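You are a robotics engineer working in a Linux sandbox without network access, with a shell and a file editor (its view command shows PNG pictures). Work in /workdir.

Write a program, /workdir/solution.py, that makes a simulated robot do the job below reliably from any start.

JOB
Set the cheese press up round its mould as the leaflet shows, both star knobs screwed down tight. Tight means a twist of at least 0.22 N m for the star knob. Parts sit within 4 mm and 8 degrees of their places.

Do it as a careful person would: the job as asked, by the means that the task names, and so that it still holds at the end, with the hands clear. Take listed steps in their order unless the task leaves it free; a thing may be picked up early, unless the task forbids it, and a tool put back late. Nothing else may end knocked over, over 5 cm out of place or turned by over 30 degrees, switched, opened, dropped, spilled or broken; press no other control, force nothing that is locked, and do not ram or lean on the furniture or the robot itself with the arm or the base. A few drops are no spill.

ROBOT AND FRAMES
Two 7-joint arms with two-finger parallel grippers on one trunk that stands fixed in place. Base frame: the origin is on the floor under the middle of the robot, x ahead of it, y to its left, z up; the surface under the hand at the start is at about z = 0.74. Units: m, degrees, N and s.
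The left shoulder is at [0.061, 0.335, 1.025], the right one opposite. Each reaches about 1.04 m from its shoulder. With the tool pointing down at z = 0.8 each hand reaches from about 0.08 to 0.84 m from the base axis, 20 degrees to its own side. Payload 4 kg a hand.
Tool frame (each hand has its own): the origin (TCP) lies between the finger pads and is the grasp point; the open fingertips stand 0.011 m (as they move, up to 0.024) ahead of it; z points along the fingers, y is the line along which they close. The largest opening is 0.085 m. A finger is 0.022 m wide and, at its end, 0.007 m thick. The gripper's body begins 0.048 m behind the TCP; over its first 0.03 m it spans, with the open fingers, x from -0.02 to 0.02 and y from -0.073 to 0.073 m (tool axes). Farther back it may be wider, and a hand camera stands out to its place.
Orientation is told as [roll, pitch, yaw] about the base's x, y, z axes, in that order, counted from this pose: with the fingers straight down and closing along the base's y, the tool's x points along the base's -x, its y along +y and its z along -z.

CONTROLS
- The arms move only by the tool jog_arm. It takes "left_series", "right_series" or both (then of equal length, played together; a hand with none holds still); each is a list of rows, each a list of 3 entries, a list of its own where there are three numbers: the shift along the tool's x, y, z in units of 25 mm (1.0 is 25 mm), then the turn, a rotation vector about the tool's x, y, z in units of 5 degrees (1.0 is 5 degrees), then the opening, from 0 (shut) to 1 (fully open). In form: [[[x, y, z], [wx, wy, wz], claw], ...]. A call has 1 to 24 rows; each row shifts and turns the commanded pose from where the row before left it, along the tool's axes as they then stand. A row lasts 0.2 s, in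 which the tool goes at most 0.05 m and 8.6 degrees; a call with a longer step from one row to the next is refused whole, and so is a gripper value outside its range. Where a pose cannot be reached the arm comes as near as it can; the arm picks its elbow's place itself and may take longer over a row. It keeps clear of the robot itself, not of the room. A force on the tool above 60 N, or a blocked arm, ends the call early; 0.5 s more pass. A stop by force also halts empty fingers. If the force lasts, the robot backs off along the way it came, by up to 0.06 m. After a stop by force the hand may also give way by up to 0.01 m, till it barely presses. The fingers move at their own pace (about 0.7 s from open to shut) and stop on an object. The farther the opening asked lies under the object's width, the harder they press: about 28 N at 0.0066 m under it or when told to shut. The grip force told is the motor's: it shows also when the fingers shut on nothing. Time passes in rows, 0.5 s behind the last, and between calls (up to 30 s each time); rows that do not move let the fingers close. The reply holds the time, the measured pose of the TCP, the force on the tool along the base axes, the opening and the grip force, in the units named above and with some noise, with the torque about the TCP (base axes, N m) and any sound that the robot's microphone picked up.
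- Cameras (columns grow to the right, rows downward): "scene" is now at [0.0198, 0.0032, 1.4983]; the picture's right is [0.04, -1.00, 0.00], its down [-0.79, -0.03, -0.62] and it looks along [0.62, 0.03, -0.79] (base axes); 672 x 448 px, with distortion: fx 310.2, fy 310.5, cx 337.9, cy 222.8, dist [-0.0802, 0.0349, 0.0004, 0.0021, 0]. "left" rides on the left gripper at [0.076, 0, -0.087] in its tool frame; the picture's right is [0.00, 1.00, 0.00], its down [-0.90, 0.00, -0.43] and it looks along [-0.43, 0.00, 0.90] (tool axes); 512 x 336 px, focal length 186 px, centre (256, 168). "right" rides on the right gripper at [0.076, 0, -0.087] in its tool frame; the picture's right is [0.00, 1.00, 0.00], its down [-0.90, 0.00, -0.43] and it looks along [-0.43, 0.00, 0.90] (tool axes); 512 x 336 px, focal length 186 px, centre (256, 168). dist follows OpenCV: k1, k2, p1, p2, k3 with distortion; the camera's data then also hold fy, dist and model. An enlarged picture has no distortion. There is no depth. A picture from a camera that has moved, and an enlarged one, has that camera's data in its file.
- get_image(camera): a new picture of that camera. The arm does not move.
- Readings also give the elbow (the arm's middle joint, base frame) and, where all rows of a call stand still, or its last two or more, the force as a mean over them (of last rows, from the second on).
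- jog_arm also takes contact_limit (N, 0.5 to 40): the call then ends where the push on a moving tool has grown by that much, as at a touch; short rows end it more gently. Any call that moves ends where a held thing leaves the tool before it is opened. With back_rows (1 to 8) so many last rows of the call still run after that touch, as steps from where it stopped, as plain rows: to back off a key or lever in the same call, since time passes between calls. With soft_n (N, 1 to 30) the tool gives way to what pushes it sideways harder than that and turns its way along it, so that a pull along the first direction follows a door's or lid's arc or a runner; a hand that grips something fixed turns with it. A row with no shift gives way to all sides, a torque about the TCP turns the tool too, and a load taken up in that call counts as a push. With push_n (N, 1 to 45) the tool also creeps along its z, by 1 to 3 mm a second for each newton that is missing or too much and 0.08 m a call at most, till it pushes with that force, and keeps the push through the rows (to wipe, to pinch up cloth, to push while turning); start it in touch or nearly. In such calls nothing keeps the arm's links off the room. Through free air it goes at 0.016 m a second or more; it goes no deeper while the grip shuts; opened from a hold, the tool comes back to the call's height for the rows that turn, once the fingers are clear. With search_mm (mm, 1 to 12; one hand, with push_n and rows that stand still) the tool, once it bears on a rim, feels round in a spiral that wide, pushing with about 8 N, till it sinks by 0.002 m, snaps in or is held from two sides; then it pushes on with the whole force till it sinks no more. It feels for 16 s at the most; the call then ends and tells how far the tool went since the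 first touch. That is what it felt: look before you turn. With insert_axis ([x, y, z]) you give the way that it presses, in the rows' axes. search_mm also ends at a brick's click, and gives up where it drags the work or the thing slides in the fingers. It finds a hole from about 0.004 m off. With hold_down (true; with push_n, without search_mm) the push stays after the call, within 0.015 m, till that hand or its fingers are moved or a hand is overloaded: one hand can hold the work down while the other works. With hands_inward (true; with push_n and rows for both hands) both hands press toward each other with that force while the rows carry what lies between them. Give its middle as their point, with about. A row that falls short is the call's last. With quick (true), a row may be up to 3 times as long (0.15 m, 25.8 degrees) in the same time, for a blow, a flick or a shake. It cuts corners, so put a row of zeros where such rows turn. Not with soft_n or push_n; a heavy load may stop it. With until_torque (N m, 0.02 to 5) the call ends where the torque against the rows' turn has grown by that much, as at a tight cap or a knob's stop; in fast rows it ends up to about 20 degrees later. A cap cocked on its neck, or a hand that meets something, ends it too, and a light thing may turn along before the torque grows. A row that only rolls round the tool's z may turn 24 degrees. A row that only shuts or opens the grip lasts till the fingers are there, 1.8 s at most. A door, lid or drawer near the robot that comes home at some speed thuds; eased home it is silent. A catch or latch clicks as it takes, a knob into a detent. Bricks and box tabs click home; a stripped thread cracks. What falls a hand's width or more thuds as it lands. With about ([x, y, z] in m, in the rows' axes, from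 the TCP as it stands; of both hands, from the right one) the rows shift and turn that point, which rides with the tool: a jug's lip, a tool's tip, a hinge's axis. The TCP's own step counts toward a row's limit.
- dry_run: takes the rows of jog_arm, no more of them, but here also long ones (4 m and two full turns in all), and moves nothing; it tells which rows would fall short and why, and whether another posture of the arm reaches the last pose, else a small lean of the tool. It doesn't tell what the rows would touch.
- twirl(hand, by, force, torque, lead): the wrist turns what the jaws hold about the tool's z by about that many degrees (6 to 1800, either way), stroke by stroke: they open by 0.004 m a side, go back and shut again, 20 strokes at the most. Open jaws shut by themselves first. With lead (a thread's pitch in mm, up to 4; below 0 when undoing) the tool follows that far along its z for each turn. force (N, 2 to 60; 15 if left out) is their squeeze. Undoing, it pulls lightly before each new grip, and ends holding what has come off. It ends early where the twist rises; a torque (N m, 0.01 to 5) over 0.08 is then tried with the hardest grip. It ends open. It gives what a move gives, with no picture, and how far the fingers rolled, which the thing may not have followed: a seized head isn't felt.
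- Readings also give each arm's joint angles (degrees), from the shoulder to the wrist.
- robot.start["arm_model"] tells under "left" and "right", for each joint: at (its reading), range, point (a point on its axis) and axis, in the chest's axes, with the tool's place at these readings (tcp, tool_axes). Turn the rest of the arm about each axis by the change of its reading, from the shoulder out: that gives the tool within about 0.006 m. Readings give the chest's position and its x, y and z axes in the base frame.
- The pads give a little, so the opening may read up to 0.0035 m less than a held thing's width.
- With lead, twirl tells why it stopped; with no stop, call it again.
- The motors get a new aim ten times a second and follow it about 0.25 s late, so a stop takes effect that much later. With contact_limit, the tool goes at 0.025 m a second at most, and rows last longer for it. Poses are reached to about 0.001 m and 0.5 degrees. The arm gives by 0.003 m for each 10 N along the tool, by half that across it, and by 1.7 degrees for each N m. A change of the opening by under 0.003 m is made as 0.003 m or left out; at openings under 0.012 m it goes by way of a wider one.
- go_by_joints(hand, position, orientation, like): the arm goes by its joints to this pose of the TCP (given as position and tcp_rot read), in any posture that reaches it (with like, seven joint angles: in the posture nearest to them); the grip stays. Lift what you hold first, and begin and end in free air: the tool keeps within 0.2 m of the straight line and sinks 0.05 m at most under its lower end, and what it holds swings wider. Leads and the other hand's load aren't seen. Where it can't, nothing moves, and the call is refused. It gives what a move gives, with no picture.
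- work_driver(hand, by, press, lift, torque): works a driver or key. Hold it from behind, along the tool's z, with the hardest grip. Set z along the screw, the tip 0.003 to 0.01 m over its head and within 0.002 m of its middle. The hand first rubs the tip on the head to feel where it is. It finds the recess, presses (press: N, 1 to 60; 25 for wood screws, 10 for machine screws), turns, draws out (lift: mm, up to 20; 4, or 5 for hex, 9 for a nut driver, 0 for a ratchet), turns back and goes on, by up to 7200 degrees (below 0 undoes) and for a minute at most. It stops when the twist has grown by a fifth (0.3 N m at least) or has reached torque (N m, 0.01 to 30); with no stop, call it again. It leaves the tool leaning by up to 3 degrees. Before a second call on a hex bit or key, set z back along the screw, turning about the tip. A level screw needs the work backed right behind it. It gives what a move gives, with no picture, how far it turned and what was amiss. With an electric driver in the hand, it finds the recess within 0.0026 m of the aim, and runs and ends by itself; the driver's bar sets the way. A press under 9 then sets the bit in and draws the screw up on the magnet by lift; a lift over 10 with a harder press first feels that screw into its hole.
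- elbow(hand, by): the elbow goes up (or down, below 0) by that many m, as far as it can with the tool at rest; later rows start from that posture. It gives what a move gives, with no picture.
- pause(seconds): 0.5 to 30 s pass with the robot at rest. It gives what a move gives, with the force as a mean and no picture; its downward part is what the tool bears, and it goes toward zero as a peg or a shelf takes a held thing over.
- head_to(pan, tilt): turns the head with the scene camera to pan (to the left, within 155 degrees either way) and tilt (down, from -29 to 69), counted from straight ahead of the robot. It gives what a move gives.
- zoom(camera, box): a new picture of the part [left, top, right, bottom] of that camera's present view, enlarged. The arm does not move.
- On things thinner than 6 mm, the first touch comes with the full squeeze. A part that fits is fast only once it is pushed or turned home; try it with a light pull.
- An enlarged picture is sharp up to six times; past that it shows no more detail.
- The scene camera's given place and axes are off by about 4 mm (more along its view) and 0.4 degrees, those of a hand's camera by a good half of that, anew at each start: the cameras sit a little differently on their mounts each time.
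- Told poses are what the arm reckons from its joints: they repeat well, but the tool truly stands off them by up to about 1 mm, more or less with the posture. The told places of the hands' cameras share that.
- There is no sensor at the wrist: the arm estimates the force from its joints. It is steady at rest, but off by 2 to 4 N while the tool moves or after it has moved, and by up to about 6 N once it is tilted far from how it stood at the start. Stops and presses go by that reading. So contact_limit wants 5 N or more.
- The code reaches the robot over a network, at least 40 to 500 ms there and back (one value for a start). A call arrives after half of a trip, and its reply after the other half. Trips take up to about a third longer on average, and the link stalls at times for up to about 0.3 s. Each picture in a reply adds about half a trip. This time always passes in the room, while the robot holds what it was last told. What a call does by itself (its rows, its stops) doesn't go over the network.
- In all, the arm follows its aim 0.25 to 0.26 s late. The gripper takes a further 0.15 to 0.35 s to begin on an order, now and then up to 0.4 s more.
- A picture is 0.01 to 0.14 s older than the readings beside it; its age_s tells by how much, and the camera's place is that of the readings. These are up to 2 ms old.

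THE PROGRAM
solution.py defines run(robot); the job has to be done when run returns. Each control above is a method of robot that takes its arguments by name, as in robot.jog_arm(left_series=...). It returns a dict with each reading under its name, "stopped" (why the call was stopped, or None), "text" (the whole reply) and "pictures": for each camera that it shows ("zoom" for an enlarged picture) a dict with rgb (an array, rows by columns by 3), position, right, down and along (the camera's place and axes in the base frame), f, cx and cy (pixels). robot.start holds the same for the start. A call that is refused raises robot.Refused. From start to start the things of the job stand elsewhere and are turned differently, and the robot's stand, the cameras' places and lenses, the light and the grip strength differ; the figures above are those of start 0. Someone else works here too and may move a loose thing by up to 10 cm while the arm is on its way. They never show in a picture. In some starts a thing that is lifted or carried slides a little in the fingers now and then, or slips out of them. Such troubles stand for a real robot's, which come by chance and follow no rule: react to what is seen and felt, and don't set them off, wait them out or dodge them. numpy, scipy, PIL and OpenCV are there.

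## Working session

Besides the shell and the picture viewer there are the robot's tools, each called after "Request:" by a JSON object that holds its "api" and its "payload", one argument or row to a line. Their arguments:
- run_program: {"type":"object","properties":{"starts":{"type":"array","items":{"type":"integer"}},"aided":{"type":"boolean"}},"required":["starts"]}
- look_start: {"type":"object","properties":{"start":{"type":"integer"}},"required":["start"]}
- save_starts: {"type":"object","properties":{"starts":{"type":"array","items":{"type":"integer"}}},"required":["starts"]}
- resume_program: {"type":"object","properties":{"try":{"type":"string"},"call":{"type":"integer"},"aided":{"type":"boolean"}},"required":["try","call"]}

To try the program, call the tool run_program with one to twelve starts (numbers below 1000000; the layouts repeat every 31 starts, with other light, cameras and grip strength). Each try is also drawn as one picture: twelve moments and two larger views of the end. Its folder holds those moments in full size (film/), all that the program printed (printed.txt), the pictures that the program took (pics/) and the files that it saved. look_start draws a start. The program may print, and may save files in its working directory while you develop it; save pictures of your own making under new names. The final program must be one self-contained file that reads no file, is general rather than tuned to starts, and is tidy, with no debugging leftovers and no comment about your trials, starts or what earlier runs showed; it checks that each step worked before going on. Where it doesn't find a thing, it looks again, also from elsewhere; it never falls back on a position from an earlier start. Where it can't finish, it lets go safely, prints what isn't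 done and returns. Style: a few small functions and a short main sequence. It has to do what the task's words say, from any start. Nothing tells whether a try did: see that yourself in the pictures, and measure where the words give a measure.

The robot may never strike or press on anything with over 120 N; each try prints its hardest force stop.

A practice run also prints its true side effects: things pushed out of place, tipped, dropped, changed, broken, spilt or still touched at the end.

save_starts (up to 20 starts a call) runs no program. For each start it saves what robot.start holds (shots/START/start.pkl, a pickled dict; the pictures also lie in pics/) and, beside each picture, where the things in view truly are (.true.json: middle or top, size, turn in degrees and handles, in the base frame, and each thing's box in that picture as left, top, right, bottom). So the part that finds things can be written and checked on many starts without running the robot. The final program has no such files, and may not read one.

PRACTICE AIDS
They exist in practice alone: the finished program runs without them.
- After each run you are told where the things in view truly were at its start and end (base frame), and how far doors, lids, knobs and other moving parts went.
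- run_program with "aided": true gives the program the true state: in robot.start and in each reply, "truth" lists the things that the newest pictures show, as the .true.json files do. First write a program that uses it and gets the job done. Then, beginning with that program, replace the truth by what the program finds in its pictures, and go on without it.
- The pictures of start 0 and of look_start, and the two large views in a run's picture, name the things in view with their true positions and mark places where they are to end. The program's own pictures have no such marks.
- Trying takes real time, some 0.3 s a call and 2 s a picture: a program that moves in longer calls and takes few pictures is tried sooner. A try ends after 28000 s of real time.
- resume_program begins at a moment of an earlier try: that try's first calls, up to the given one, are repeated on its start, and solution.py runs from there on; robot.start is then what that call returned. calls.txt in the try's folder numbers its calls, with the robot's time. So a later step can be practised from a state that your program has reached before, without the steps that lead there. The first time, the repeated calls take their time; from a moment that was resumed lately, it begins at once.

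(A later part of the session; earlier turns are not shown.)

```bash
cd /workdir/dev && cat f_plan.py g_find.py
```

```text
# ---------------------------------------------------------------- planning

def gaps(shape, pose, parts):
    """The room between the shape at that pose and each of the parts near it."""
    found = [99]
    for part in parts:
        into = inv(part.pose) @ pose
        if shape.distance(apply(inv(pose), part.middle)) < part.radius + 20:
            found.append(min(part.shape.distance(apply(into, shape.edges[::2, :3])).min(),
                             shape.distance(apply(inv(into), part.shape.edges[::2, :3])).min()))
    return np.array(found)


def crowding(width, pose, parts):
    room = gaps(gripper(width), pose, parts)
    return np.inf if room.min() < .6 else (np.maximum(1 - room / 10, 0) ** 2).sum() * 2


def backed_off(pose, distance):
    """The tool drawn back upward in the plane of its pads."""
    return nudged(pose, distance * unit(Z - pose[:3, 1] * pose[2, 1]))


def opened(part):
    return min(part.width + 13, OPEN)


def cheapest(options, extra, bound=np.inf):
    """The (cost, choice) with the lowest cost once the costly extra(choice) is added."""
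    best = bound, None
    for cost, choice in sorted(options, key=lambda option: option[0]):
        if cost >= best[0]:
            break
        best = min(best, (cost + extra(choice), choice), key=lambda option: option[0])
    return best


def best_spin(arm, part, pose, grip, rise, others, bound):
    """The cheapest tool pose for this grip on the part at that pose, with room to rise."""
    def extra(tool):
        cost = max(crowding(width, tool, others) for width in (part.width, opened(part)))
        return cost if cost == np.inf else cost + max(crowding(opened(part), backed_off(tool, height), others)
                                                      for height in np.arange(20, rise, 20))

    tools = [pose @ turn(by * Z) @ grip @ frame(-fingertip(part.width) * Z) for by in range(0, 360, part.spin) if bound > 0]
    return cheapest([(arm.strain(tool) + arm.strain(raised(tool, rise)), tool) for tool in tools], extra, bound)


def plan_carry(arms, part, grips, seats, rise, others):
    """The arm, the part's pose and the tool poses that bring it to one of the (cost, seat)s; None if there is no way."""
    best = np.inf, None
    for (cost, grip), arm, pose in product(sorted(grips, key=lambda g: g[0]), arms, part.twins()):
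        cost += max(-arm.side * pose[1, 3], 0) / 100 + .5 * (arm is not arms[0])
        taking, take = best_spin(arm, part, pose, grip, 45, others, best[0] - cost)
        for extra, seat in seats if take is not None else ():
            putting, put = best_spin(arm, part, seat, grip, rise, others, best[0] - cost - taking - extra)
            if put is not None:
                best = cost + taking + putting + extra, (arm, pose, take, put)
    note("plan", part.name, best[0], best[1] and (best[1][0].name, angle(best[1][2][:3, 2], -Z), angle(best[1][3][:3, 2], -Z), best[1][0].twist(best[1][2]), best[1][0].twist(best[1][3])))  #DEV
    return best[1]


def resting_places(arms, part, board, others):
    """The (cost, pose)s in which the part may be set down on the board: upright, or lying so that it is easy to take."""
    spots = apply(board.pose, grid((340, 100, 0), 20) + 10 * Z)
    spots = spots[board.distance(spots + 100 * Z) > 99.9]
    room = np.min([other.distance(spots + 10 * Z) for other in others if other is not board], axis=0)
    places = []
    for arm in arms:
        spot = spots[(np.minimum(room, 90) - np.linalg.norm(spots - (560, 250 * arm.side, BOARD), axis=1) / 8).argmax()]
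        if part.name != "pin":
            places.append((0, frame(spot)))
        for way in range(0, 360, 30):
            middle = frame(spot + part.width / 2 * Z) @ turn(way * Z)
            tools = [middle @ turn(45 * Y) @ turn(180 * X) @ turn(flip * Z) @ frame(-45 * Z) for flip in (0, 180)]
            awkward = min(arm.strain(tool) + 3 * crowding(opened(part), tool, others) for tool in tools)
            places.append((8 + awkward, middle @ turn(90 * Y) @ frame(-part.height / 2 * Z)))
    return sorted((place for place in places if place[0] < np.inf), key=lambda place: place[0])


def plan_drag(arms, part, others):
    """The arm, the pose of its shut fingers on top of the part, and the shift that gives the part more room."""
    def cramped(shift):
        if min(gaps(part.shape, nudged(part.pose, share * shift + 2.5 * Z), others).min() for share in (.5, 1)) < 0:
            return np.inf
        return (np.maximum(1 - gaps(part.shape, nudged(part.pose, shift + 20 * Z), others) / 60, 0) ** 2).sum()

    shift = min((apply(turn(way * Z), 22 * X) for way in range(0, 360, 30)), key=cramped)
    top = frame((*part.middle[:2], apply(part.pose, part.shape.edges[:, :3])[:, 2].max()))
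    tools = [(cost, top @ turn(by * Z) @ grip @ frame(-fingertip(0) * Z)) for cost, grip in pinches(1) for by in range(0, 360, 30)]
    options = [(cost + arm.strain(tool) + arm.strain(nudged(tool, shift)), (arm, tool, shift))
               for arm, (cost, tool) in product(arms, tools)]
    if cramped(shift) < np.inf:
        return cheapest(options, lambda choice: sum(crowding(0, nudged(choice[1], by), others) for by in (0, shift)))[1]


def swung(tool, pivot, by):
    """The tool turned clockwise about the upright through the pivot."""
    return frame(pivot) @ turn(-by * Z) @ frame(-pivot) @ tool


def plan_strokes(arms, knob, sink, others):
    """The arm, the tool pose that starts each stroke on a knob that will sink so far, and the stroke's angle."""
    pivot, options = knob.pose[:3, 3], []
    for (cost, grip), arm in product(knob.grips, arms):
        first = knob.pose @ grip @ frame(-fingertip(knob.width) * Z)
        tools = [swung(first, pivot, by) for by in range(0, 630, 15)]
        strains = [arm.strain(tool) for tool in tools]
        cost += .5 * (arm is not arms[0])
        options += [(cost + 40 / count + max(strains[i:i + count + 1]), (arm, tools[i:i + count + 1]))
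                    for i, count in product(range(24), (2, 6, 10, 14, 18))]

    def extra(choice):
        return max(crowding(opened(knob), raised(tool, -sink), others) for tool in choice[1][::2])

    cost, choice = cheapest(options, extra)
    if choice is None:
        raise Trouble("no way was found to turn the knob")
    arm, tools = choice
    note("strokes", cost, arm.name, angle(tools[0][:3, 2], -Z), arm.twist(tools[0]), 15 * (len(tools) - 1))  #DEV
    return arm, tools[0], 15 * (len(tools) - 1)


def within_reach(arm, pose):
    wrist = apply(pose, -WRIST * Z) - arm.shoulder
    return nudged(pose, -unit(wrist) * max(np.linalg.norm(wrist) - 723, 0))


def bulk(arm):
    shape = gripper(round(max(arm.width, arm.opening)))
    return shape + arm.load.shape.placed(arm.hold) if arm.load else shape


def rise_clear(arm, others):
    """Draw the hand and its load up out of whatever is round them."""
    height = next((h for h in range(0, 200, 10) if gaps(bulk(arm), raised(arm.aim, h), others).min() > 12), 200)
    if height:
        arm.move(within_reach(arm, raised(arm.aim, height)), step=10)


def travel(arm, goal, others):
    """Go to the goal over the lowest level that is clear of everything, and of any loose part that was moved."""
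    shape, ends = bulk(arm), (arm.aim, goal)
    wanted = min(20, *(gaps(shape, end, others).min() - 2 for end in ends))
    lowest = min(end[2, 3] for end in ends)
    if np.linalg.norm((goal - arm.aim)[:2, 3]) > 80:
        lowest = max(lowest, *(BOARD + 72 + end[2, 3] - apply(end, shape.edges[:, :3])[:, 2].min() for end in ends))
    best = -np.inf, None
    for level in np.arange(lowest, 1150, 25):
        corners = [arm.aim, *(raised(end, max(level - end[2, 3], 0)) for end in ends), goal]
        poses = [within_reach(arm, pose) for pose in arm.route(corners, 25)] + [goal]
        room = min(gaps(shape, pose, others).min() for pose in poses)
        best = max(best, (room, poses), key=lambda option: option[0])
        if room >= wanted:
            break
    if best[0] < wanted: note("    TIGHT travel", best[0], wanted)  #DEV
    arm.raise_elbow()
    if not arm.follow(best[1] + [goal] * 2):
        raise Trouble(f"the {arm.name} arm was stopped on its way")
    arm.raise_elbow()
    arm.settle(goal)


def viewpoints(arm, part, others, count, apart):
    """Tool poses whose camera sees the part aslant, twisted so far apart from each other."""
    middle, twists, hand = part.middle, [], bulk(arm) + fingers(0)
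    outward = unit((middle - arm.shoulder) * (1, 1, 0))
    poses = [hand_pose(middle, lean * np.cross(outward, Z), twist) @ frame(-(part.radius * .7 + back) * Z)
             for lean, twist, back in product((0, 15, 30, 45), range(0, 360, 20), (55, 85, 130))]

    def sight(pose):
        return (pose @ MOUNT)[:3, 3] - middle

    def hindrance(pose):
        ray = middle + np.linspace(.15, 1, 30)[:, None] * sight(pose)
        if gaps(hand, pose, [part, *others]).min() < 18:
            return np.inf
        return sum(5 for other in others if other.distance(ray).min() < 8)

    for _ in range(count):
        options = [(arm.strain(pose) + abs(arm.twist(pose) - arm.twist(arm.pose)) / 200 + np.linalg.norm(sight(pose)) / 40
                    + angle(pose[:3, 2], -Z) / 50, pose) for pose in poses
                   if 19 < angle(sight(pose), Z) < 55 and all(abs(arm.twist(pose) - twist) > apart for twist in twists)]
        pose = cheapest(options, hindrance)[1]
        if pose is not None:
            twists.append(arm.twist(pose))
            yield pose


# ---------------------------------------------------------------- finding things

def mosaic(robot, camera, lens, f, top):
    """One large view put together from enlarged pieces of the camera's picture, from that slope downward."""
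    pieces = [zoom(robot, camera, lens, np.array([x, top + y, 1]), .2) for x, y in product((-.55, 0, .55), (.19, .54))]
    size, centre = (int(1.64 * f), int(.73 * f)), np.array([.82, -top]) * f
    total = np.full((*size[::-1], 4), 1e-6, np.float32)
    for piece in pieces:
        weight = np.outer(*(np.bartlett(n) for n in piece["rgb"].shape[:2]))[..., None]
        scale = f / piece["f"]
        shift = centre - .5 - scale * (np.array([piece["cx"], piece["cy"]]) - .5)
        total += cv2.warpAffine(np.dstack([piece["rgb"] * weight, weight]), np.c_[scale * np.eye(2), shift], size)
    picture = dict(pieces[0], rgb=(total[..., :3] / total[..., 3:]).astype(np.uint8), f=f, cx=centre[0], cy=centre[1])
    return View(picture, camera_pose(picture), faint=.45)


def grey_on_wood(view, guesses, shifts, rim):
    """The shifted guess whose rim, a function of a margin, best parts grey inside from wood outside."""
    red, _, blue = np.moveaxis(np.log(view.rgb.astype(np.float32) + 8), 2, 0)
    warmth = cv2.GaussianBlur(red - blue, (0, 0), 4)
    values = np.array([[sample(warmth, view.project(apply(pose, rim(margin)), shifts)).mean(1) for pose in guesses]
                       for margin in (7, -7)])
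    i, j = np.unravel_index((values[0] - values[1]).argmax(), values.shape[1:])
    return nudged(guesses[i], shifts[j]), values[0, i, j] - values[1, i, j]


def polyline(*corners):
    return np.vstack([np.linspace(a, b, 16) for a, b in zip(corners, corners[1:])])


def find_board(view):
    """The board's pose as this view has it, and how clearly it shows."""
    def rim(margin):
        corners = (1, 1), (1, -1), (-1, -1), (-1, 1), (1, 1)
        return polyline(*(((390 + margin) * x, (150 + margin) * y, 10) for x, y in corners))

    guesses = [frame((610, 0, TABLE)) @ turn(yaw * Z) for yaw in range(80, 101)]
    pose, contrast = grey_on_wood(view, guesses, grid((180, 240, 0), 4), rim)
    return refine(make_board().shape, pose, [view], stiff(3, .3), (5, 4, 3, 2, 2, 1.5)), contrast


def find_leaflet(view, board):
    def rim(margin):
        return polyline(*(((210 + margin) * x, 0, z) for x, z in ((1, 90), (1, -margin), (-1, -margin), (-1, 90))))

    guesses = [board.pose @ frame((0, -190, 0)) @ turn(yaw * Z) @ turn(20 * X) for yaw in range(-10, 11, 2)]
    return grey_on_wood(view, guesses, grid((60, 180, 0), 4), rim)[0]


def tones(view, board):
    """Each pixel's redness, blueness, brightness and busyness against the board's grey."""
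    logs = np.log(view.rgb.astype(np.float32) + 8)
    greys = sample(logs, view.project(apply(board.pose, grid((370, 130, 0), 10) + 10 * Z))[:, None])[:, 0]
    r, g, b = np.moveaxis(logs - np.median(greys[greys.min(1) > 2.5], axis=0), 2, 0)
    return np.dstack([r - g, b - g, g, np.abs(g - cv2.GaussianBlur(g, (0, 0), 2))])


def attitudes(part, pose, tilts):
    """The part turned about its middle by each of the tilts, toward every side that it can lean to."""
    upright, bar = frame(apply(pose, part.height / 2 * Z)) @ turn(heading(pose[:3, 0]) * Z), part.spin == 180
    spins = sorted(range(-12, 13, 2), key=abs) if bar else {"knob": (0, 20, 40), "spring": (0, 120, 240)}.get(part.name, (0,))
    poses = []
    for tilt, spin in product(tilts, spins):
        for way in range(0, 360, 360 if tilt % 180 == 0 else 180 if bar else 60 if tilt < 20 else 30):
            leaning = turn(way * Z) @ turn(tilt * X) @ turn(-way * Z)
            poses.append(upright @ (turn(spin * Z) @ leaning if bar else leaning @ turn(spin * Z)) @ frame(-part.height / 2 * Z))
    return poses


def set_down(part, pose, view, board):
    """The pose moved along the line of sight until the part is down on the table, the board or what stands on it."""
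    points = apply(pose, part.shape.edges[:, :3])
    under = np.full(len(points), TABLE)
    for z in (BOARD, RESTS, PLATE) if part.spin == 180 else (BOARD, PLATE):
        under[board.distance(points * (1, 1, 0) + (z - 1) * Z) < 0] = z
    sight = apply(pose, part.height / 2 * Z) - view.pose[:3, 3]
    return nudged(pose, sight * (under - points[:, 2]).max() / sight[2])


def likely_places(part, view, board, known, step):
    """The places on the table whose colour may be the part's and that no known part takes up, with their likeness."""
    places = apply(board.pose, grid((550, 242, 0), step) + (0, -42, 10 + min(part.height / 2, 20)))
    spots = view.project(places)[:, None]
    spread = min(part.width or 28, 28) / 4 * view.scale(view.on_level(view.centre, BOARD))
    free = np.ones(view.rgb.shape[:2], np.uint8)
    for other in known:
        corners = view.project(apply(other.pose, other.shape.edges[:, :3])).clip(-9999, 9999)
        hull = cv2.convexHull(corners.astype(np.int32))
        cv2.polylines(cv2.fillConvexPoly(free, hull, 0), [hull], True, 0, int(2 * spread) + 1)
    likeness = sample(free, spots)[:, 0].astype(float)
    if part.name in TONES:
        seen = sample(cv2.GaussianBlur(tones(view, board), (0, 0), spread), spots)[:, 0]
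        likeness *= np.exp(-(((seen - TONES[part.name]) / (.2, .25, .65, .13)) ** 2).sum(1))
    return places[likeness > .12], likeness[likeness > .12]


def sightings(part, view, board, known):
    """The (score, pose) of each likeness of the part in this view."""
    step, bar = max(2, part.radius / 20), part.spin == 180
    places, likeness = likely_places(part, view, board, known, step)
    if len(places) == 0:
        return
    anchor = frame(view.on_level(view.centre, BOARD), board.pose[:3, :3])
    shifts = (places - anchor[:3, 3]) * (1, 1, 0)
    guesses = [anchor @ turn(yaw * Z) for yaw in (range(-90, 90, 5) if bar else (0, 20, 40))]
    guesses += [set_down(part, pose, view, board) for pose in attitudes(part, anchor, {90} & {*part.tilts})]
    values = matches(part.shape, guesses, [view], shifts, step * .8)
    for i in peaks(values.max(0) + .12 * likeness, shifts, min(part.radius, 30), 4):
        guess = nudged(guesses[values[:, i].argmax()], shifts[i])
        near = grid((75, 18, 0) if bar else (10, 12, 0), 1.5, turn(heading(guess[:3, 0]) * Z)[:3, :3])
        for tilt in (tilt for tilt in part.tilts if tilt <= 90):
            poses = [set_down(part, pose, view, board) for pose in attitudes(part, guess, [tilt])]
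            pose, score = locate(part.shape, poses, [view], near, stiff((9, 9, 2), 3), 1.5, 2)
            yield score - min(tilt, 45) / 600 + .4 * likeness[i] + values[:, i].max(), pose


def identify(part, views):
    """The part's pose, whichever way up it rests, and the share of its edges that the close views show."""
    def worth(fit):
        return evidence(part.shape, fit[0], views) - len(hits(part.shape, fit[0], views)) * angle(fit[0][:3, 2], Z) / 4500

    pose = max((locate(part.shape, attitudes(part, part.pose, [tilt]), views, grid((15, 12, 9), 1.5), stiff(10, 8), 1.5, 3)
                for tilt in part.tilts), key=worth)[0]
    spins = {"knob": range(0, 60, 12), "spring": range(0, 360, 30)}.get(part.name, [0])
    ends = [pose, part.upended(pose)] if 90 in part.tilts and part.name != "spring" else [pose]
    fits = [locate(part.shape, [end @ turn(spin * Z) for spin in spins], views, grid((2, 2, 8), .7, end[:3, :3]),
                   stiff(10, (10, 10, 5)), .8) for end in ends]
    note("  ends", [(round(float(angle(f[0][:3, 2], Z))), round(float(f[1]), 2), round(float(worth(f)))) for f in fits])  #DEV
    return max(fits, key=worth)
```

```bash
cd /workdir/dev && cat h_job.py
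```

```text
# ---------------------------------------------------------------- the bench

@dataclass
class Step:
    """The part goes at x along the host, z above the base's underside, through a mouth at that height."""
    part: Part
    host: Part
    x: float
    z: float
    mouth: float
    reached: bool = False

    def seat(self, base):
        x, y, _ = apply(self.host.pose, self.x * X)
        return frame((x, y, base.pose[2, 3] + self.z)) @ turn(heading(base.pose[:3, 0]) * Z)


class Bench:
    """The robot and all that it knows of the things on the table. Blanks are places where a part was sought in vain."""

    def __init__(self, robot):
        self.robot = robot
        self.arms = [Arm(robot, "left", 1), Arm(robot, "right", -1)]
        self.board, self.leaflet, self.base = make_board(), make_leaflet(), make_base()
        base, tray, mould, follower = self.base, make_tray(), make_mould(), make_follower()
        pale, self.top_bar, rods = make_bar("pale bar", 14, 4.37), make_bar("dark bar", 12, 5), (ROD_X, -ROD_X)
        self.steps = [Step(tray, base, 0, 20, 25),
                      Step(mould, tray, 0, 24.8, 28.5),
                      Step(follower, mould, 0, 54.3, 74.8),
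                      Step(make_pusher(), follower, 0, 62.5, 86.3),
                      Step(pale, base, 0, 96.5, ROD_TOP),
                      *(Step(make_cup(), base, x, 110.5, ROD_TOP) for x in rods),
                      *(Step(make_spring(), base, x, 114.5, ROD_TOP) for x in rods),
                      Step(make_pin(), pale, 0, 100.5, 110.5),
                      Step(self.top_bar, base, 0, 144.5, ROD_TOP),
                      *(Step(make_knob(), base, x, KNOB_SEAT + PITCH * TURNS, ROD_TOP) for x in rods)]
        self.things = [self.board, self.leaflet, base, *(step.part for step in self.steps)]
        self.seated, self.blanks, self.working, self.head_fix = [], [], None, np.eye(4)

    def others(self, *skipped):
        return [thing for thing in self.things if thing.pose is not None and thing not in skipped]

    def loose(self):
        return [step.part for step in self.steps if step.part not in self.seated]

    def use(self, arm):
        """Send the arm that worked last out of the way, unless it is this one."""
        if self.working not in (arm, None):
            travel(self.working, parked(self.working), self.others(self.working.load))
        self.working = arm
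        self.arms.sort(key=lambda other: other is not arm)

    def shift(self, things, change):
        for thing in things:
            thing.pose = change @ thing.pose

    def shift_base(self, pose):
        self.shift([self.base, *self.seated], pose @ inv(self.base.pose))

    def look(self, part, point=None, radius=None):
        """The working hand's close view of the part, or of a point in its axes."""
        point = part.middle if point is None else apply(part.pose, point)
        return self.working.look(point, radius or part.radius * .8 + 22).past(self.others(part, self.board), part)

    def look_at_base(self):
        return self.look(self.base, 30 * Z, 130)


def parked(arm):
    return hand_pose((300, 600 * arm.side, 1050), (0, 0, 0), -60 * arm.side)


def level(pose, z):
    return frame((*pose[:2, 3], z)) @ turn(heading(pose[:3, 0]) * Z)


def persist(bench, action, failure):
    """Call the action with the number of the attempt until it gets through."""
    bench.blanks = []
    for arm in bench.arms:
        arm.shunned = []
    for attempt in range(9):
        try:
            return action(attempt)
        except (Trouble, ValueError) as trouble:
            print(f"Trying again: {trouble}.")
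            note("TROUBLE", trouble)  #DEV
            bench.arms[0].shunned.append(bench.arms[0].pose)
    raise Trouble(failure)


# ---------------------------------------------------------------- looking

def overview(bench):
    """What the head sees, with both arms out of its way."""
    bench.use(None)
    view = mosaic(bench.robot, "scene", bench.robot.start["pictures"]["scene"], 1100, -.32)
    view.pose = bench.head_fix @ view.pose
    return view


def side_views(bench):
    """What the hands see from high over their ends of the board."""
    for arm, along in product(list(bench.arms), (330, 90)):
        bench.use(arm)
        over = apply(bench.board.pose, (along * arm.side, 40, 330))
        travel(arm, within_reach(arm, hand_pose(over, (0, 0, 0), 90 * arm.side)), bench.others())
        view = mosaic(bench.robot, arm.name, arm.lens, 550, -.66)
        view.pose = arm.pose @ arm.mount
        yield view


def best_sighting(bench, part, views, ground, known):
    """The part's likeliest pose in these views, or None."""
    def worth(sighting):
        middle = apply(sighting[1], part.height / 2 * Z)
        return sighting[0] - sum(.3 for name, blank in bench.blanks if name == part.name and np.linalg.norm(middle - blank) < 20)

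    found = [sighting for view in views for sighting in sightings(part, view, ground, known)]
    if found: note("  survey", part.name, [(round(float(worth(f)), 2), apply(f[1], part.height / 2 * Z).round().tolist(), round(float(angle(f[1][:3, 2], Z)))) for f in [max(found, key=worth)]])  #DEV
    return max(found, key=worth)[1] if found else None


def survey(bench, views, names, on_base_too=False):
    """Find the loose parts with these names; of two alike, the left one is used first."""
    plate, ground, known = make_plate(bench.base.pose), copy(bench.board), [bench.leaflet, *bench.seated]
    if on_base_too:
        ground.shape += plate.shape.placed(inv(ground.pose) @ plate.pose)
    else:
        known.append(plate)
    for name in names:
        parts = [part for part in bench.loose() if part.name == name]
        for part in parts:
            part.pose = best_sighting(bench, part, views, ground, known)
            known += [part] * (part.pose is not None)
        poses = sorted((part.pose for part in parts if part.pose is not None), key=lambda pose: -pose[1, 3])
        for part, pose in zip_longest(parts, poses):
            part.pose = pose
    dev_shot("survey", views, [(thing.shape, thing.pose) for thing in bench.others()], 1)  #DEV


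def go_round(bench, part, count):
    """Bring the nearer hand to one viewpoint after another round the part, and yield the number of each."""
    arm = min(bench.arms, key=lambda arm: np.linalg.norm(part.middle - arm.shoulder) - 60 * (arm is bench.working))
    bench.use(arm)
    number = 0
    for number, pose in enumerate(viewpoints(arm, part, bench.others(part), count, 75), 1):
        travel(arm, pose, bench.others())
        yield number
    if not number:
        raise Trouble(f"the {part.name} is out of reach")


def follow_base(bench, views, reaches=(8, 24)):
    """Find the base, and with it all that is on it, near where it was, or else farther off."""
    base, before = bench.base, bench.base.pose
    for reach in reaches:
        guesses = [base.pose @ turn(by * Z) for by in sorted(spaced(-.75 * reach, .75 * reach, 3), key=abs)]
        pose, _ = locate(base.shape, guesses, views, grid((reach, reach, 0), 1), stiff((5, 5, .02), (.01, .01, 1)), tries=4)
        bench.shift_base(level(pose, BOARD))
        score = hits(base.shape, pose, views).mean()
        note("  base", score, difference(pose, before), reach)  #DEV
        if score > .4:
            break
    dev_shot("base", views, [(base.shape, pose)])  #DEV
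    if score < .25:
        bench.shift_base(before)
        raise Trouble("the base is not where it was")


def measure_base(bench):
    follow_base(bench, [bench.look_at_base() for _ in go_round(bench, bench.base, 2)], (24, 8))


def sight_base(bench, view):
    pose = best_sighting(bench, bench.base, [view], bench.board, [bench.leaflet])
    if pose is None:
        raise Trouble("the base is not to be seen")
    return level(pose, BOARD)


def bedded(pose):
    """The pose set exactly flat on the table, the board or the board's rests, if it nearly is."""
    for z in (TABLE, BOARD, RESTS):
        if abs(pose[2, 3] - z) < 2.5 and angle(pose[:3, 2], Z) < 2.5:
            return level(pose, z)
    return pose


def inspect(bench, part):
    """Measure a part from close by, from two sides, or more if in doubt. A part on the press is measured with the base."""
    if part.pose is None:
        raise Trouble(f"the {part.name} is not to be seen")
    on_press = (np.abs(apply(inv(bench.base.pose), part.middle))[:2] < (100, 45)).all()
    views, wide, score = [], [], 0
    for number in go_round(bench, part, 4):
        views.append(bench.look(part))
        wide += [bench.look_at_base()] if on_press else []
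        if number > 1:
            pose, score = identify(part, views)
            if score < .2 or score > .4 and (number > 2 or angle(pose[:3, 2], Z) < 45):
                break
    if len(views) == 1:
        pose, score = identify(part, views)
    note("inspect", part.name, score, len(views), pose[:3, 3], angle(pose[:3, 2], Z), apply(pose, part.height / 2 * Z) - part.middle)  #DEV
    dev_shot("see " + part.name, views, [(part.shape, pose)])  #DEV
    if on_press:
        follow_base(bench, wide)
    if score < (.29 if evidence(part.shape, pose, views) > 30 else .33):
        bench.blanks.append((part.name, part.middle))
        part.pose = None
        raise Trouble(f"the {part.name} is not where it was expected")
    part.pose = bedded(pose)
    for other in bench.loose():
        if other in bench.others(part) and np.linalg.norm(other.middle - part.middle) < 14:
            other.pose = None


def unfold(arm, attempt):
    """Bring the arm into its working posture, and make sure of its camera."""
    calibrated = arm.calibrate()
    arm.move(nudged(arm.aim, (0, 50 * arm.side * (attempt > 0), max(1080 - arm.aim[2, 3], 0))))
    arm.call("go_by_joints", hand=arm.name, position=[.3, .6 * arm.side, 1.05], orientation=[0, 0, 90 * arm.side],
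             like=[-40, 35, -35, 95, 20, 60, 90])
    if not (calibrated or arm.calibrate()):
        raise Trouble(f"the {arm.name} camera does not show its fingers")


def find_all(bench, attempt):
    """Find the board and the base, set the head's view true by them, and find the parts."""
    bench.robot.head_to(pan=(0, 6, -6)[attempt % 3], tilt=50 - 4 * (attempt // 3))
    bench.head_fix = np.eye(4)
    view = overview(bench)
    seen, contrast = find_board(view)
    if contrast < .15:
        raise Trouble("the parts board is not to be seen")
    bench.board.pose = level(seen, TABLE)
    raw, view.pose = view.pose, bench.board.pose @ inv(seen) @ view.pose
    bench.leaflet.pose = find_leaflet(view, bench.board)
    bench.base.pose = sighted = sight_base(bench, view)
    measure_base(bench)
    bench.shift([view, bench.board, bench.leaflet], frame((bench.base.pose - sighted)[:3, 3]))
    bench.head_fix = view.pose @ inv(raw)
    note("board", contrast, bench.board.pose[:3, 3], heading(bench.board.pose[:3, 0]), bench.leaflet.pose[:3, 3], bench.base.pose[:3, 3])  #DEV
    survey(bench, [view], TONES)


def find_again(bench, step, attempt):
    """After a trouble, find the base anew, and look for the part by turns on its seat and all over the table."""
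    part, on_seat = step.part, attempt % 2 if step.reached else attempt == 2
    if (step.reached or on_seat) and part.pose is None:
        part.pose = step.seat(bench.base)
    try:
        measure_base(bench)
    except Trouble:
        bench.shift_base(sight_base(bench, overview(bench)))
        measure_base(bench)
    if not on_seat:
        survey(bench, [overview(bench)], TONES)
        if part.pose is None or bench.blanks and attempt % 4 in (0, 3):
            survey(bench, list(side_views(bench)), [part.name], on_base_too=True)


# ---------------------------------------------------------------- carrying

def take(bench, arm, part, tool):
    bench.use(arm)
    arm.width = opened(part)
    travel(arm, backed_off(tool, 35), bench.others())
    view = bench.look(part)
    _, score = locate(part.shape, [part.pose], [view], grid((3, 3, 0), .7), stiff(1, .5))
    note("check", part.name, score, difference(_, part.pose))  #DEV
    dev_shot("check " + part.name, [view], [(part.shape, _)])  #DEV
    if score < .22:
        part.pose = None
        raise Trouble(f"the {part.name} is no longer there")
    if not arm.move(tool, step=5, contact_limit=8):
        raise Trouble(f"the fingers met something beside the {part.name}")
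    arm.grip(part.width - 8)
    note("grip", part.name, arm.opening, arm.force, difference(arm.pose, tool))  #DEV
    if not max(part.width - 4, 1.2) < arm.opening < part.width + 5:
        raise Trouble(f"the fingers missed the {part.name}")
    arm.load, arm.hold, arm.source = part, inv(tool) @ part.pose, tool
    rise_clear(arm, bench.others(part))


def measure_load(arm, doubt):
    """Find how the part sits between the fingers: as it was taken, slid along the upright and tipped, or anyhow.
    One view tells little of depth, so the freer fits have to suit it better, unless the others are in doubt."""
    def fit(tips, reach, spreads, axes):
        guesses = [held @ turn((x, y, 0)) for x, y in product(droops, tips)]
        return locate(shape, guesses, views, grid(reach, .6, axes), stiff(*spreads, axes), .8)[0]

    part, pinch = arm.load, frame((fingertip(arm.load.width) - 7) * Z)
    part.pose = arm.pose @ arm.hold
    spots = [(part.middle, part.radius + 9)]
    if part.spin == 180:
        spots = [(apply(part.pose, (x, 0, 10)), 32) for x in (0, 80 * np.sign(arm.hold[0, 0]))]
    views = [arm.look(*spot) for spot in spots]
    held, shape = views[0].tool @ pinch, part.shape.placed(inv(pinch) @ arm.hold)
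    sight, upright = ((held @ turn(by * Y))[:3, :3] for by in (-38, heading(-held[2, [2, 0]])))
    droops, play, tips = (0, -2, 2, 4) if part.name == "tray" else (0,), 2 * (part.name == "tray"), (0, -4, 4, -8, 8, -13, 13, -18, 18)
    poses = [fit((0,), (2, play, 0), ((1, play + .05, .03), (play + .2, 2 if part.spin == 180 else .3 + play / 3, .5)), sight),
             fit(tips, (0, play, 16), ((.04, play + .1, 1), (play + .7, 2, .7)), upright),
             fit(tips, (8, play, 12), ((1, play + .1, .5), (play + .7, 2, .7)), upright)]
    count = max(len(hits(shape, pose, views)) for pose in poses)
    worths = [evidence(shape, pose, views) / count + .24 for pose in poses]
    pose = poses[np.argmax(worths - np.array([0, .07, .25]) * (not doubt))]
    note("held", part.name, ["steady", "SLID", "ANY"][[p is pose for p in poses].index(True)], [(round(float(s), 2), difference(inv(held) @ p, np.eye(4)).round(1).tolist()) for p, s in zip(poses, worths)], arm.opening)  #DEV
    dev_shot("held " + part.name, views, [(shape, pose)])  #DEV
    dev_hold(arm, pinch)  #DEV
    if hits(shape, pose, views).mean() < .27:
        raise Trouble(f"the {part.name} has shifted in the fingers")
    arm.hold = inv(views[0].tool) @ pose @ inv(pinch) @ arm.hold
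    part.pose = views[0].tool @ arm.hold


def measure_seat(bench, step):
    """Find the place that the held part is to go to."""
    host, views = step.host, [bench.look_at_base()]
    if step.mouth == ROD_TOP:
        near = ROD_X * np.sign(apply(inv(host.pose) @ bench.working.pose, 76 * X)[0])
        views.append(bench.look(host, (step.x or near, 0, ROD_TOP - 10), 26))
    follow_base(bench, views)
    if host is not bench.base:
        views = [bench.look(host, min(host.height, 20) * Z, max(1.3 * step.part.radius, 36))]
        pose, score = locate(host.shape, [host.pose], views, grid((3, 3, 0), .6), stiff((2, 2, .02), .01))
        note("host", host.name, score, difference(pose, host.pose), apply(inv(bench.base.pose), pose[:3, 3]))  #DEV
        dev_shot("host " + host.name, views, [(host.shape, pose)])  #DEV
        host.pose = pose if score > .3 else host.pose
    return step.seat(bench.base)


def aimed(arm, tool, seat):
    """The tool pose near this one that puts the load exactly on the seat."""
    held = tool @ arm.hold
    tool = turn(unit(np.cross(held[:3, 2], seat[:3, 2])) * angle(held[:3, 2], seat[:3, 2])) @ tool
    if arm.load.spin == 180:
        tool = turn(((heading(seat[:3, 0]) - heading((tool @ arm.hold)[:3, 0]) + 90) % 180 - 90) * Z) @ tool
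    return nudged(tool, seat[:3, 3] - (tool @ arm.hold)[:3, 3])


def lower(arm, goal, mouth):
    """Lower the load through a mouth that lies so far above the goal; gives the height where it was stopped."""
    arm.move(raised(goal, mouth + 20), raised(goal, mouth + 4), step=12)
    note("above", difference(arm.pose, raised(goal, mouth + 4)))  #DEV
    heights = [mouth + 3]
    while heights[-1] > 0:
        heights.append(heights[-1] - (1 if heights[-1] > mouth - 6 else 1.3 if heights[-1] < 12 else 4))
    f0 = arm.force  #DEV
    arm.follow([raised(goal, height) for height in heights], contact_limit=6)
    note("lowered", difference(arm.pose, goal), f0, arm.force, arm.moment)  #DEV
    return arm.pose[2, 3] - goal[2, 3]


def feel_in(arm, goal):
    """Feel round for the opening that the load stands on; gives the height that is left."""
    arm.follow([arm.aim] * 2, push_n=6, search_mm=3, insert_axis=(-arm.pose[2, :3]).tolist())
    note("felt", difference(arm.pose, goal), arm.force, arm.moment)  #DEV
    return arm.pose[2, 3] - goal[2, 3]


def hover(arm, step, tool):
    """The tool pose over the seat from which the camera sees the seat's mouth past the load."""
    above, side = raised(tool, step.mouth - step.z + 28), unit(tool[:3, 0] * (1, 1, 0))
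    sight = (tool @ MOUNT - tool @ arm.hold)[:3, 3]
    aside = 35 * X if step.part.spin == 180 else side * np.clip(32 - 28 * sight @ side / sight[2], 15, 40)
    return nudged(above, -aside) if step.mouth > 70 else above


def put(bench, arm, step, tool):
    part, mouth = step.part, step.mouth - step.z
    for attempt in range(3):
        travel(arm, hover(arm, step, tool), bench.others(part))
        step.reached = True
        measure_load(arm, attempt == 2)
        goal = aimed(arm, tool, measure_seat(bench, step))
        height = lower(arm, goal, mouth)
        if height > 3 and (attempt or height < mouth - 12):
            height = feel_in(arm, goal)
        if -9 < height < 3:
            return let_go(arm)
        rise_clear(arm, bench.others(part))
    raise Trouble(f"the {part.name} does not go in")


def draw_off(arm):
    clear = backed_off(arm.aim, 25)
    arm.follow(arm.route([arm.aim, clear], 6) + arm.route([clear, raised(clear, 25)], 13) + [raised(clear, 25)] * 2)


def let_go(arm):
    part, arm.load = arm.load, None
    part.pose = arm.pose @ arm.hold
    arm.grip(opened(part))
    draw_off(arm)


def lay_down(bench, arm, tool):
    """Set the load down at that tool pose, or where it touches before."""
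    rise_clear(arm, bench.others(arm.load))
    travel(arm, raised(tool, 35), bench.others(arm.load))
    if arm.move(raised(tool, 8), step=4, contact_limit=6):
        arm.move(tool, step=1.3, contact_limit=6)
    note("laid", difference(arm.pose, tool), arm.force)  #DEV
    let_go(arm)


def free_hand(bench):
    """Put back whatever the working hand holds, and draw it clear."""
    arm = bench.working
    if arm and arm.load:
        lay_down(bench, arm, arm.source)
    elif arm:
        arm.grip(max(arm.opening, arm.width) + 8)
        rise_clear(arm, bench.others())


def drag(bench, arm, part, tool, shift):
    """Press shut fingers on the part and draw it along."""
    bench.use(arm)
    arm.width = 0
    travel(arm, raised(tool, 30), bench.others())
    arm.move(raised(tool, 1), step=5, contact_limit=8)
    arm.follow([arm.aim] * 6 + arm.route([arm.aim, nudged(arm.aim, shift)], 2.5), push_n=12)
    note("dragged", difference(arm.pose, tool), arm.force)  #DEV
    part.pose = nudged(part.pose, .7 * shift)
    draw_off(arm)


def make_handier(bench, part):
    """Turn the part over, or draw it out of a tight place, so that it can be taken better."""
    others = bench.others(part)
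    places = resting_places(bench.arms, part, bench.board, others)
    if plan := 90 in part.tilts and plan_carry(bench.arms, part, side_pinches(part), places, 45, others):
        arm, part.pose, taking, putting = plan
        take(bench, arm, part, taking)
        lay_down(bench, arm, putting)
    elif plan := plan_drag(bench.arms, part, others):
        drag(bench, plan[0], part, *plan[1:])
    else:
        raise Trouble(f"no way was found to take the {part.name}")
    inspect(bench, part)


def carry(bench, step):
    part = step.part
    for _ in range(4):
        seats = [(0, step.seat(bench.base))]
        if plan := plan_carry(bench.arms, part, part.grips, seats, step.mouth - step.z + 30, bench.others(part)):
            arm, part.pose, taking, putting = plan
            take(bench, arm, part, taking)
            return put(bench, arm, step, putting)
        make_handier(bench, part)
    raise Trouble(f"no way was found to carry the {part.name}")


def in_place(bench, step):
    """Whether the part is seen on its seat. What is on the rods may sit high or low while the pale bar is tipped."""
    inspect(bench, step.part)
    pose = step.part.pose = max(step.part.twins(), key=lambda pose: pose[2, 2])
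    offset = pose[:3, 3] - step.seat(bench.base)[:3, 3]
    if np.linalg.norm(offset) < 40: note("placed", step.part.name, offset, angle(pose[:3, 2], Z))  #DEV
    aside, above = 6 if step.mouth > 70 else 3.8, 9.5 if step.x else 3.8
    return np.linalg.norm(offset[:2]) < aside and -15 < offset[2] < above and angle(pose[:3, 2], Z) < 8


def assemble(bench, step):
    """Bring the part to its place, and see that it sits there."""
    def action(attempt):
        if attempt:
            free_hand(bench)
            find_again(bench, step, attempt)
        if not in_place(bench, step):
            carry(bench, step)
            if not in_place(bench, step):
                raise Trouble(f"the {part.name} does not sit right")

    part = step.part
    persist(bench, action, f"the {part.name} could not be put in its place")
    part.pose = level(part.pose, BOARD + step.z)
    bench.seated.append(part)


# ---------------------------------------------------------------- screwing down

def screwed(pose, pivot, by):
    return raised(swung(pose, pivot, by), -PITCH * by / 360)


class Screwing:
    """A hand at a knob, which it turns stroke by stroke. The angle is the hand's, within the arc open to it.
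    Gone is how far the knob has been seen to turn, and the step's height follows it down its rod."""

    def __init__(self, bench, step):
        self.bench, self.step, self.knob, self.angle, self.gone = bench, step, step.part, 0, 0
        self.arm, first, self.arc = plan_strokes(bench.arms, self.knob, step.z - KNOB_SEAT, bench.others(self.knob))
        self.first = nudged(first, -self.knob.pose[:3, 3])
        bench.use(self.arm)
        self.arm.width = opened(self.knob)
        travel(self.arm, backed_off(self.pose(0), 30), bench.others())
        self.look(0)
        if not self.arm.move(backed_off(self.pose(0), 25), self.pose(0), step=5, contact_limit=8):
            raise Trouble("the fingers met something beside the knob")

    def pose(self, angle):
        return nudged(turn(-angle * Z) @ self.first, self.knob.pose[:3, 3])

    def follow_knob(self, turned):
        """Find the knob, and shift the press with it; gives the knob's pose."""
        knob, views = self.knob, [self.bench.look(self.knob, radius=32)]
        guesses = [screwed(knob.pose, knob.middle, turned + by) for by in range(-30, 30, 10)]
        pose, score = locate(knob.shape, guesses, views, grid((8, 8, 1), .8), stiff((4, 4, 1), (.05, .05, 10)), tries=3)
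        dev_shot("knob", views, [(knob.shape, pose)])  #DEV
        self.scores = [score, difference(pose, knob.pose)[:3]]  #DEV
        if score < .3:
            raise Trouble("the knob is not where it was")
        self.bench.shift_base(nudged(self.bench.base.pose, difference(pose, knob.pose)[:3] * (1, 1, 0)))
        return pose

    def follow_press(self):
        """Find by how much the press has swung round the knob, clockwise."""
        bench, base, pivot = self.bench, self.bench.base, self.knob.middle
        shape = base.shape + bench.top_bar.shape.placed(inv(base.pose) @ bench.top_bar.pose)
        views, guesses = [bench.look_at_base()], [swung(base.pose, pivot, by) for by in sorted(range(-8, 20), key=abs)]
        pose, score = locate(shape, guesses, views, np.zeros((1, 3)), stiff((.7, .7, .02), (.01, .01, 1)), tries=3)
        dev_shot("press", views, [(shape, pose)])  #DEV
        self.scores.append(score)  #DEV
        if score < .2:
            raise Trouble("the press is not where it was")
        dragged = -difference(pose, base.pose)[5]
        bench.shift_base(swung(base.pose, pivot, dragged))
        return dragged

    def look(self, turned):
        """After the hand has turned so far, give the angles by which the press, and the knob on it, have gone along."""
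        knob, pose = self.knob, self.follow_knob(turned)
        dragged = self.follow_press()
        went = turned - dragged + (30 - turned + dragged - difference(pose, knob.pose)[5]) % 60 - 30
        seen = pose[2, 3] - BOARD
        self.step.z = np.clip(self.step.z - PITCH * went / 360, seen - 2.5, seen + 1.8)
        knob.pose = level(pose, BOARD + self.step.z)
        note("  knob", *self.scores, "drag", dragged, "went", went, "z", self.step.z)  #DEV
        return dragged, went

    def stroke(self, by, step):
        """Grip, turn and let go; gives how far the hand, the base and the knob went, and whether the twist ended it."""
        arm, knob = self.arm, self.knob
        start = self.angle if self.angle + by <= self.arc else 0
        arm.raise_elbow()
        if not arm.follow([self.pose(a) for a in spaced(self.angle, start, 8)] + [self.pose(start)]):
            raise Trouble("the hand could not turn back")
        arm.settle(self.pose(start))
        arm.grip(0)
        if not -4 < arm.opening - knob.width < 4:
            raise Trouble("the fingers missed the knob")
        by, gripped = min(by, self.arc), self.pose(start)
        stopped = not arm.follow([screwed(gripped, knob.middle, a) for a in spaced(0, by, step)[1:]], until_torque=.55)
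        turned = by / 2 - difference(arm.pose, swung(gripped, knob.middle, by / 2))[5]
        note("turned", turned, stopped, difference(arm.pose, screwed(gripped, knob.middle, turned))[:3], arm.force, arm.moment[2], arm.opening)  #DEV
        self.angle = start + turned
        arm.grip(opened(knob))
        dragged, went = self.look(turned)
        self.gone += went
        return turned, dragged, went, stopped

    def run_down(self):
        """Turn the knob briskly until it is just over the bar, or resists."""
        for _ in range(90):
            left = (self.step.z - KNOB_SEAT) / PITCH * 360 - 15
            if left < 20:
                return
            turned, dragged, went, stopped = self.stroke(left, 8)
            if abs(turned - went) > 22 or dragged > 4 or stopped and went < 6:
                return
        raise Trouble("the knob does not run down")

    def tighten(self):
        """Turn on in short strokes until the knob stands fast while the fingers slip on it, the twist stops
        the hand, or the whole press turns along."""
        resisted = went = 0
        while resisted < 40:
            if went > 4:
                self.run_down()
            turned, dragged, went, stopped = self.stroke(14 if went > 4 else 8, 2)
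            resisted = 40 if dragged > 4 else 0 if went > 4 else resisted + (20 if stopped else max(turned, 1))
            if self.gone > 360 * (TURNS + 3):
                raise Trouble("the knob does not tighten")
        if self.step.z > KNOB_SEAT + 2:
            raise Trouble("the knob sticks above the bar")


def screw_down(bench, attempt):
    """Run the first knob down to the bar, so that the bar stays level, and tighten both by turns until neither gives."""
    first, second = bench.steps[-2:]
    if attempt:
        free_hand(bench)
        for step in (first, second):
            bench.seated = [part for part in bench.seated if part is not step.part]
            assemble(bench, step)
    hand = Screwing(bench, first)
    hand.run_down()
    draw_off(hand.arm)
    for visit, step in enumerate([second, first] * 3):
        hand = Screwing(bench, step)
        hand.run_down()
        hand.tighten()
        draw_off(hand.arm)
        note("TIGHT", visit, hand.gone)  #DEV
        if visit and hand.gone < 10:
            return
    raise Trouble("the knobs do not stay tight")


# ---------------------------------------------------------------- the job

def withdraw(bench, attempt):
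    free_hand(bench)
    bench.use(None)


def set_up_press(bench):
    for arm in bench.arms:
        persist(bench, partial(unfold, arm), f"the {arm.name} arm could not be made ready")
    persist(bench, partial(find_all, bench), "the press was not found")
    save_state(bench, "ready")  #DEV
    for step in bench.steps:
        assemble(bench, step)
        save_state(bench, step.part.name)  #DEV
    persist(bench, partial(screw_down, bench), "the knobs could not be tightened")


def run(robot):
    robot = Counted(robot)  #DEV
    bench = Bench(robot)
    try:
        set_up_press(bench)
        print("The press is set up and both knobs are tight.")
        note("DONE")  #DEV
    except Trouble as trouble:
        missing = ", ".join(part.name for part in bench.loose()) or "none"
        print(f"Not done: {trouble}. The knobs are not tight. Parts not in place: {missing}.")
        note("FAILED", trouble)  #DEV
    with suppress(Trouble):
        persist(bench, partial(withdraw, bench), "the hands are not clear")
    print("real", time.time() - DEV["t0"], "cpu", time.process_time())  #DEV
```

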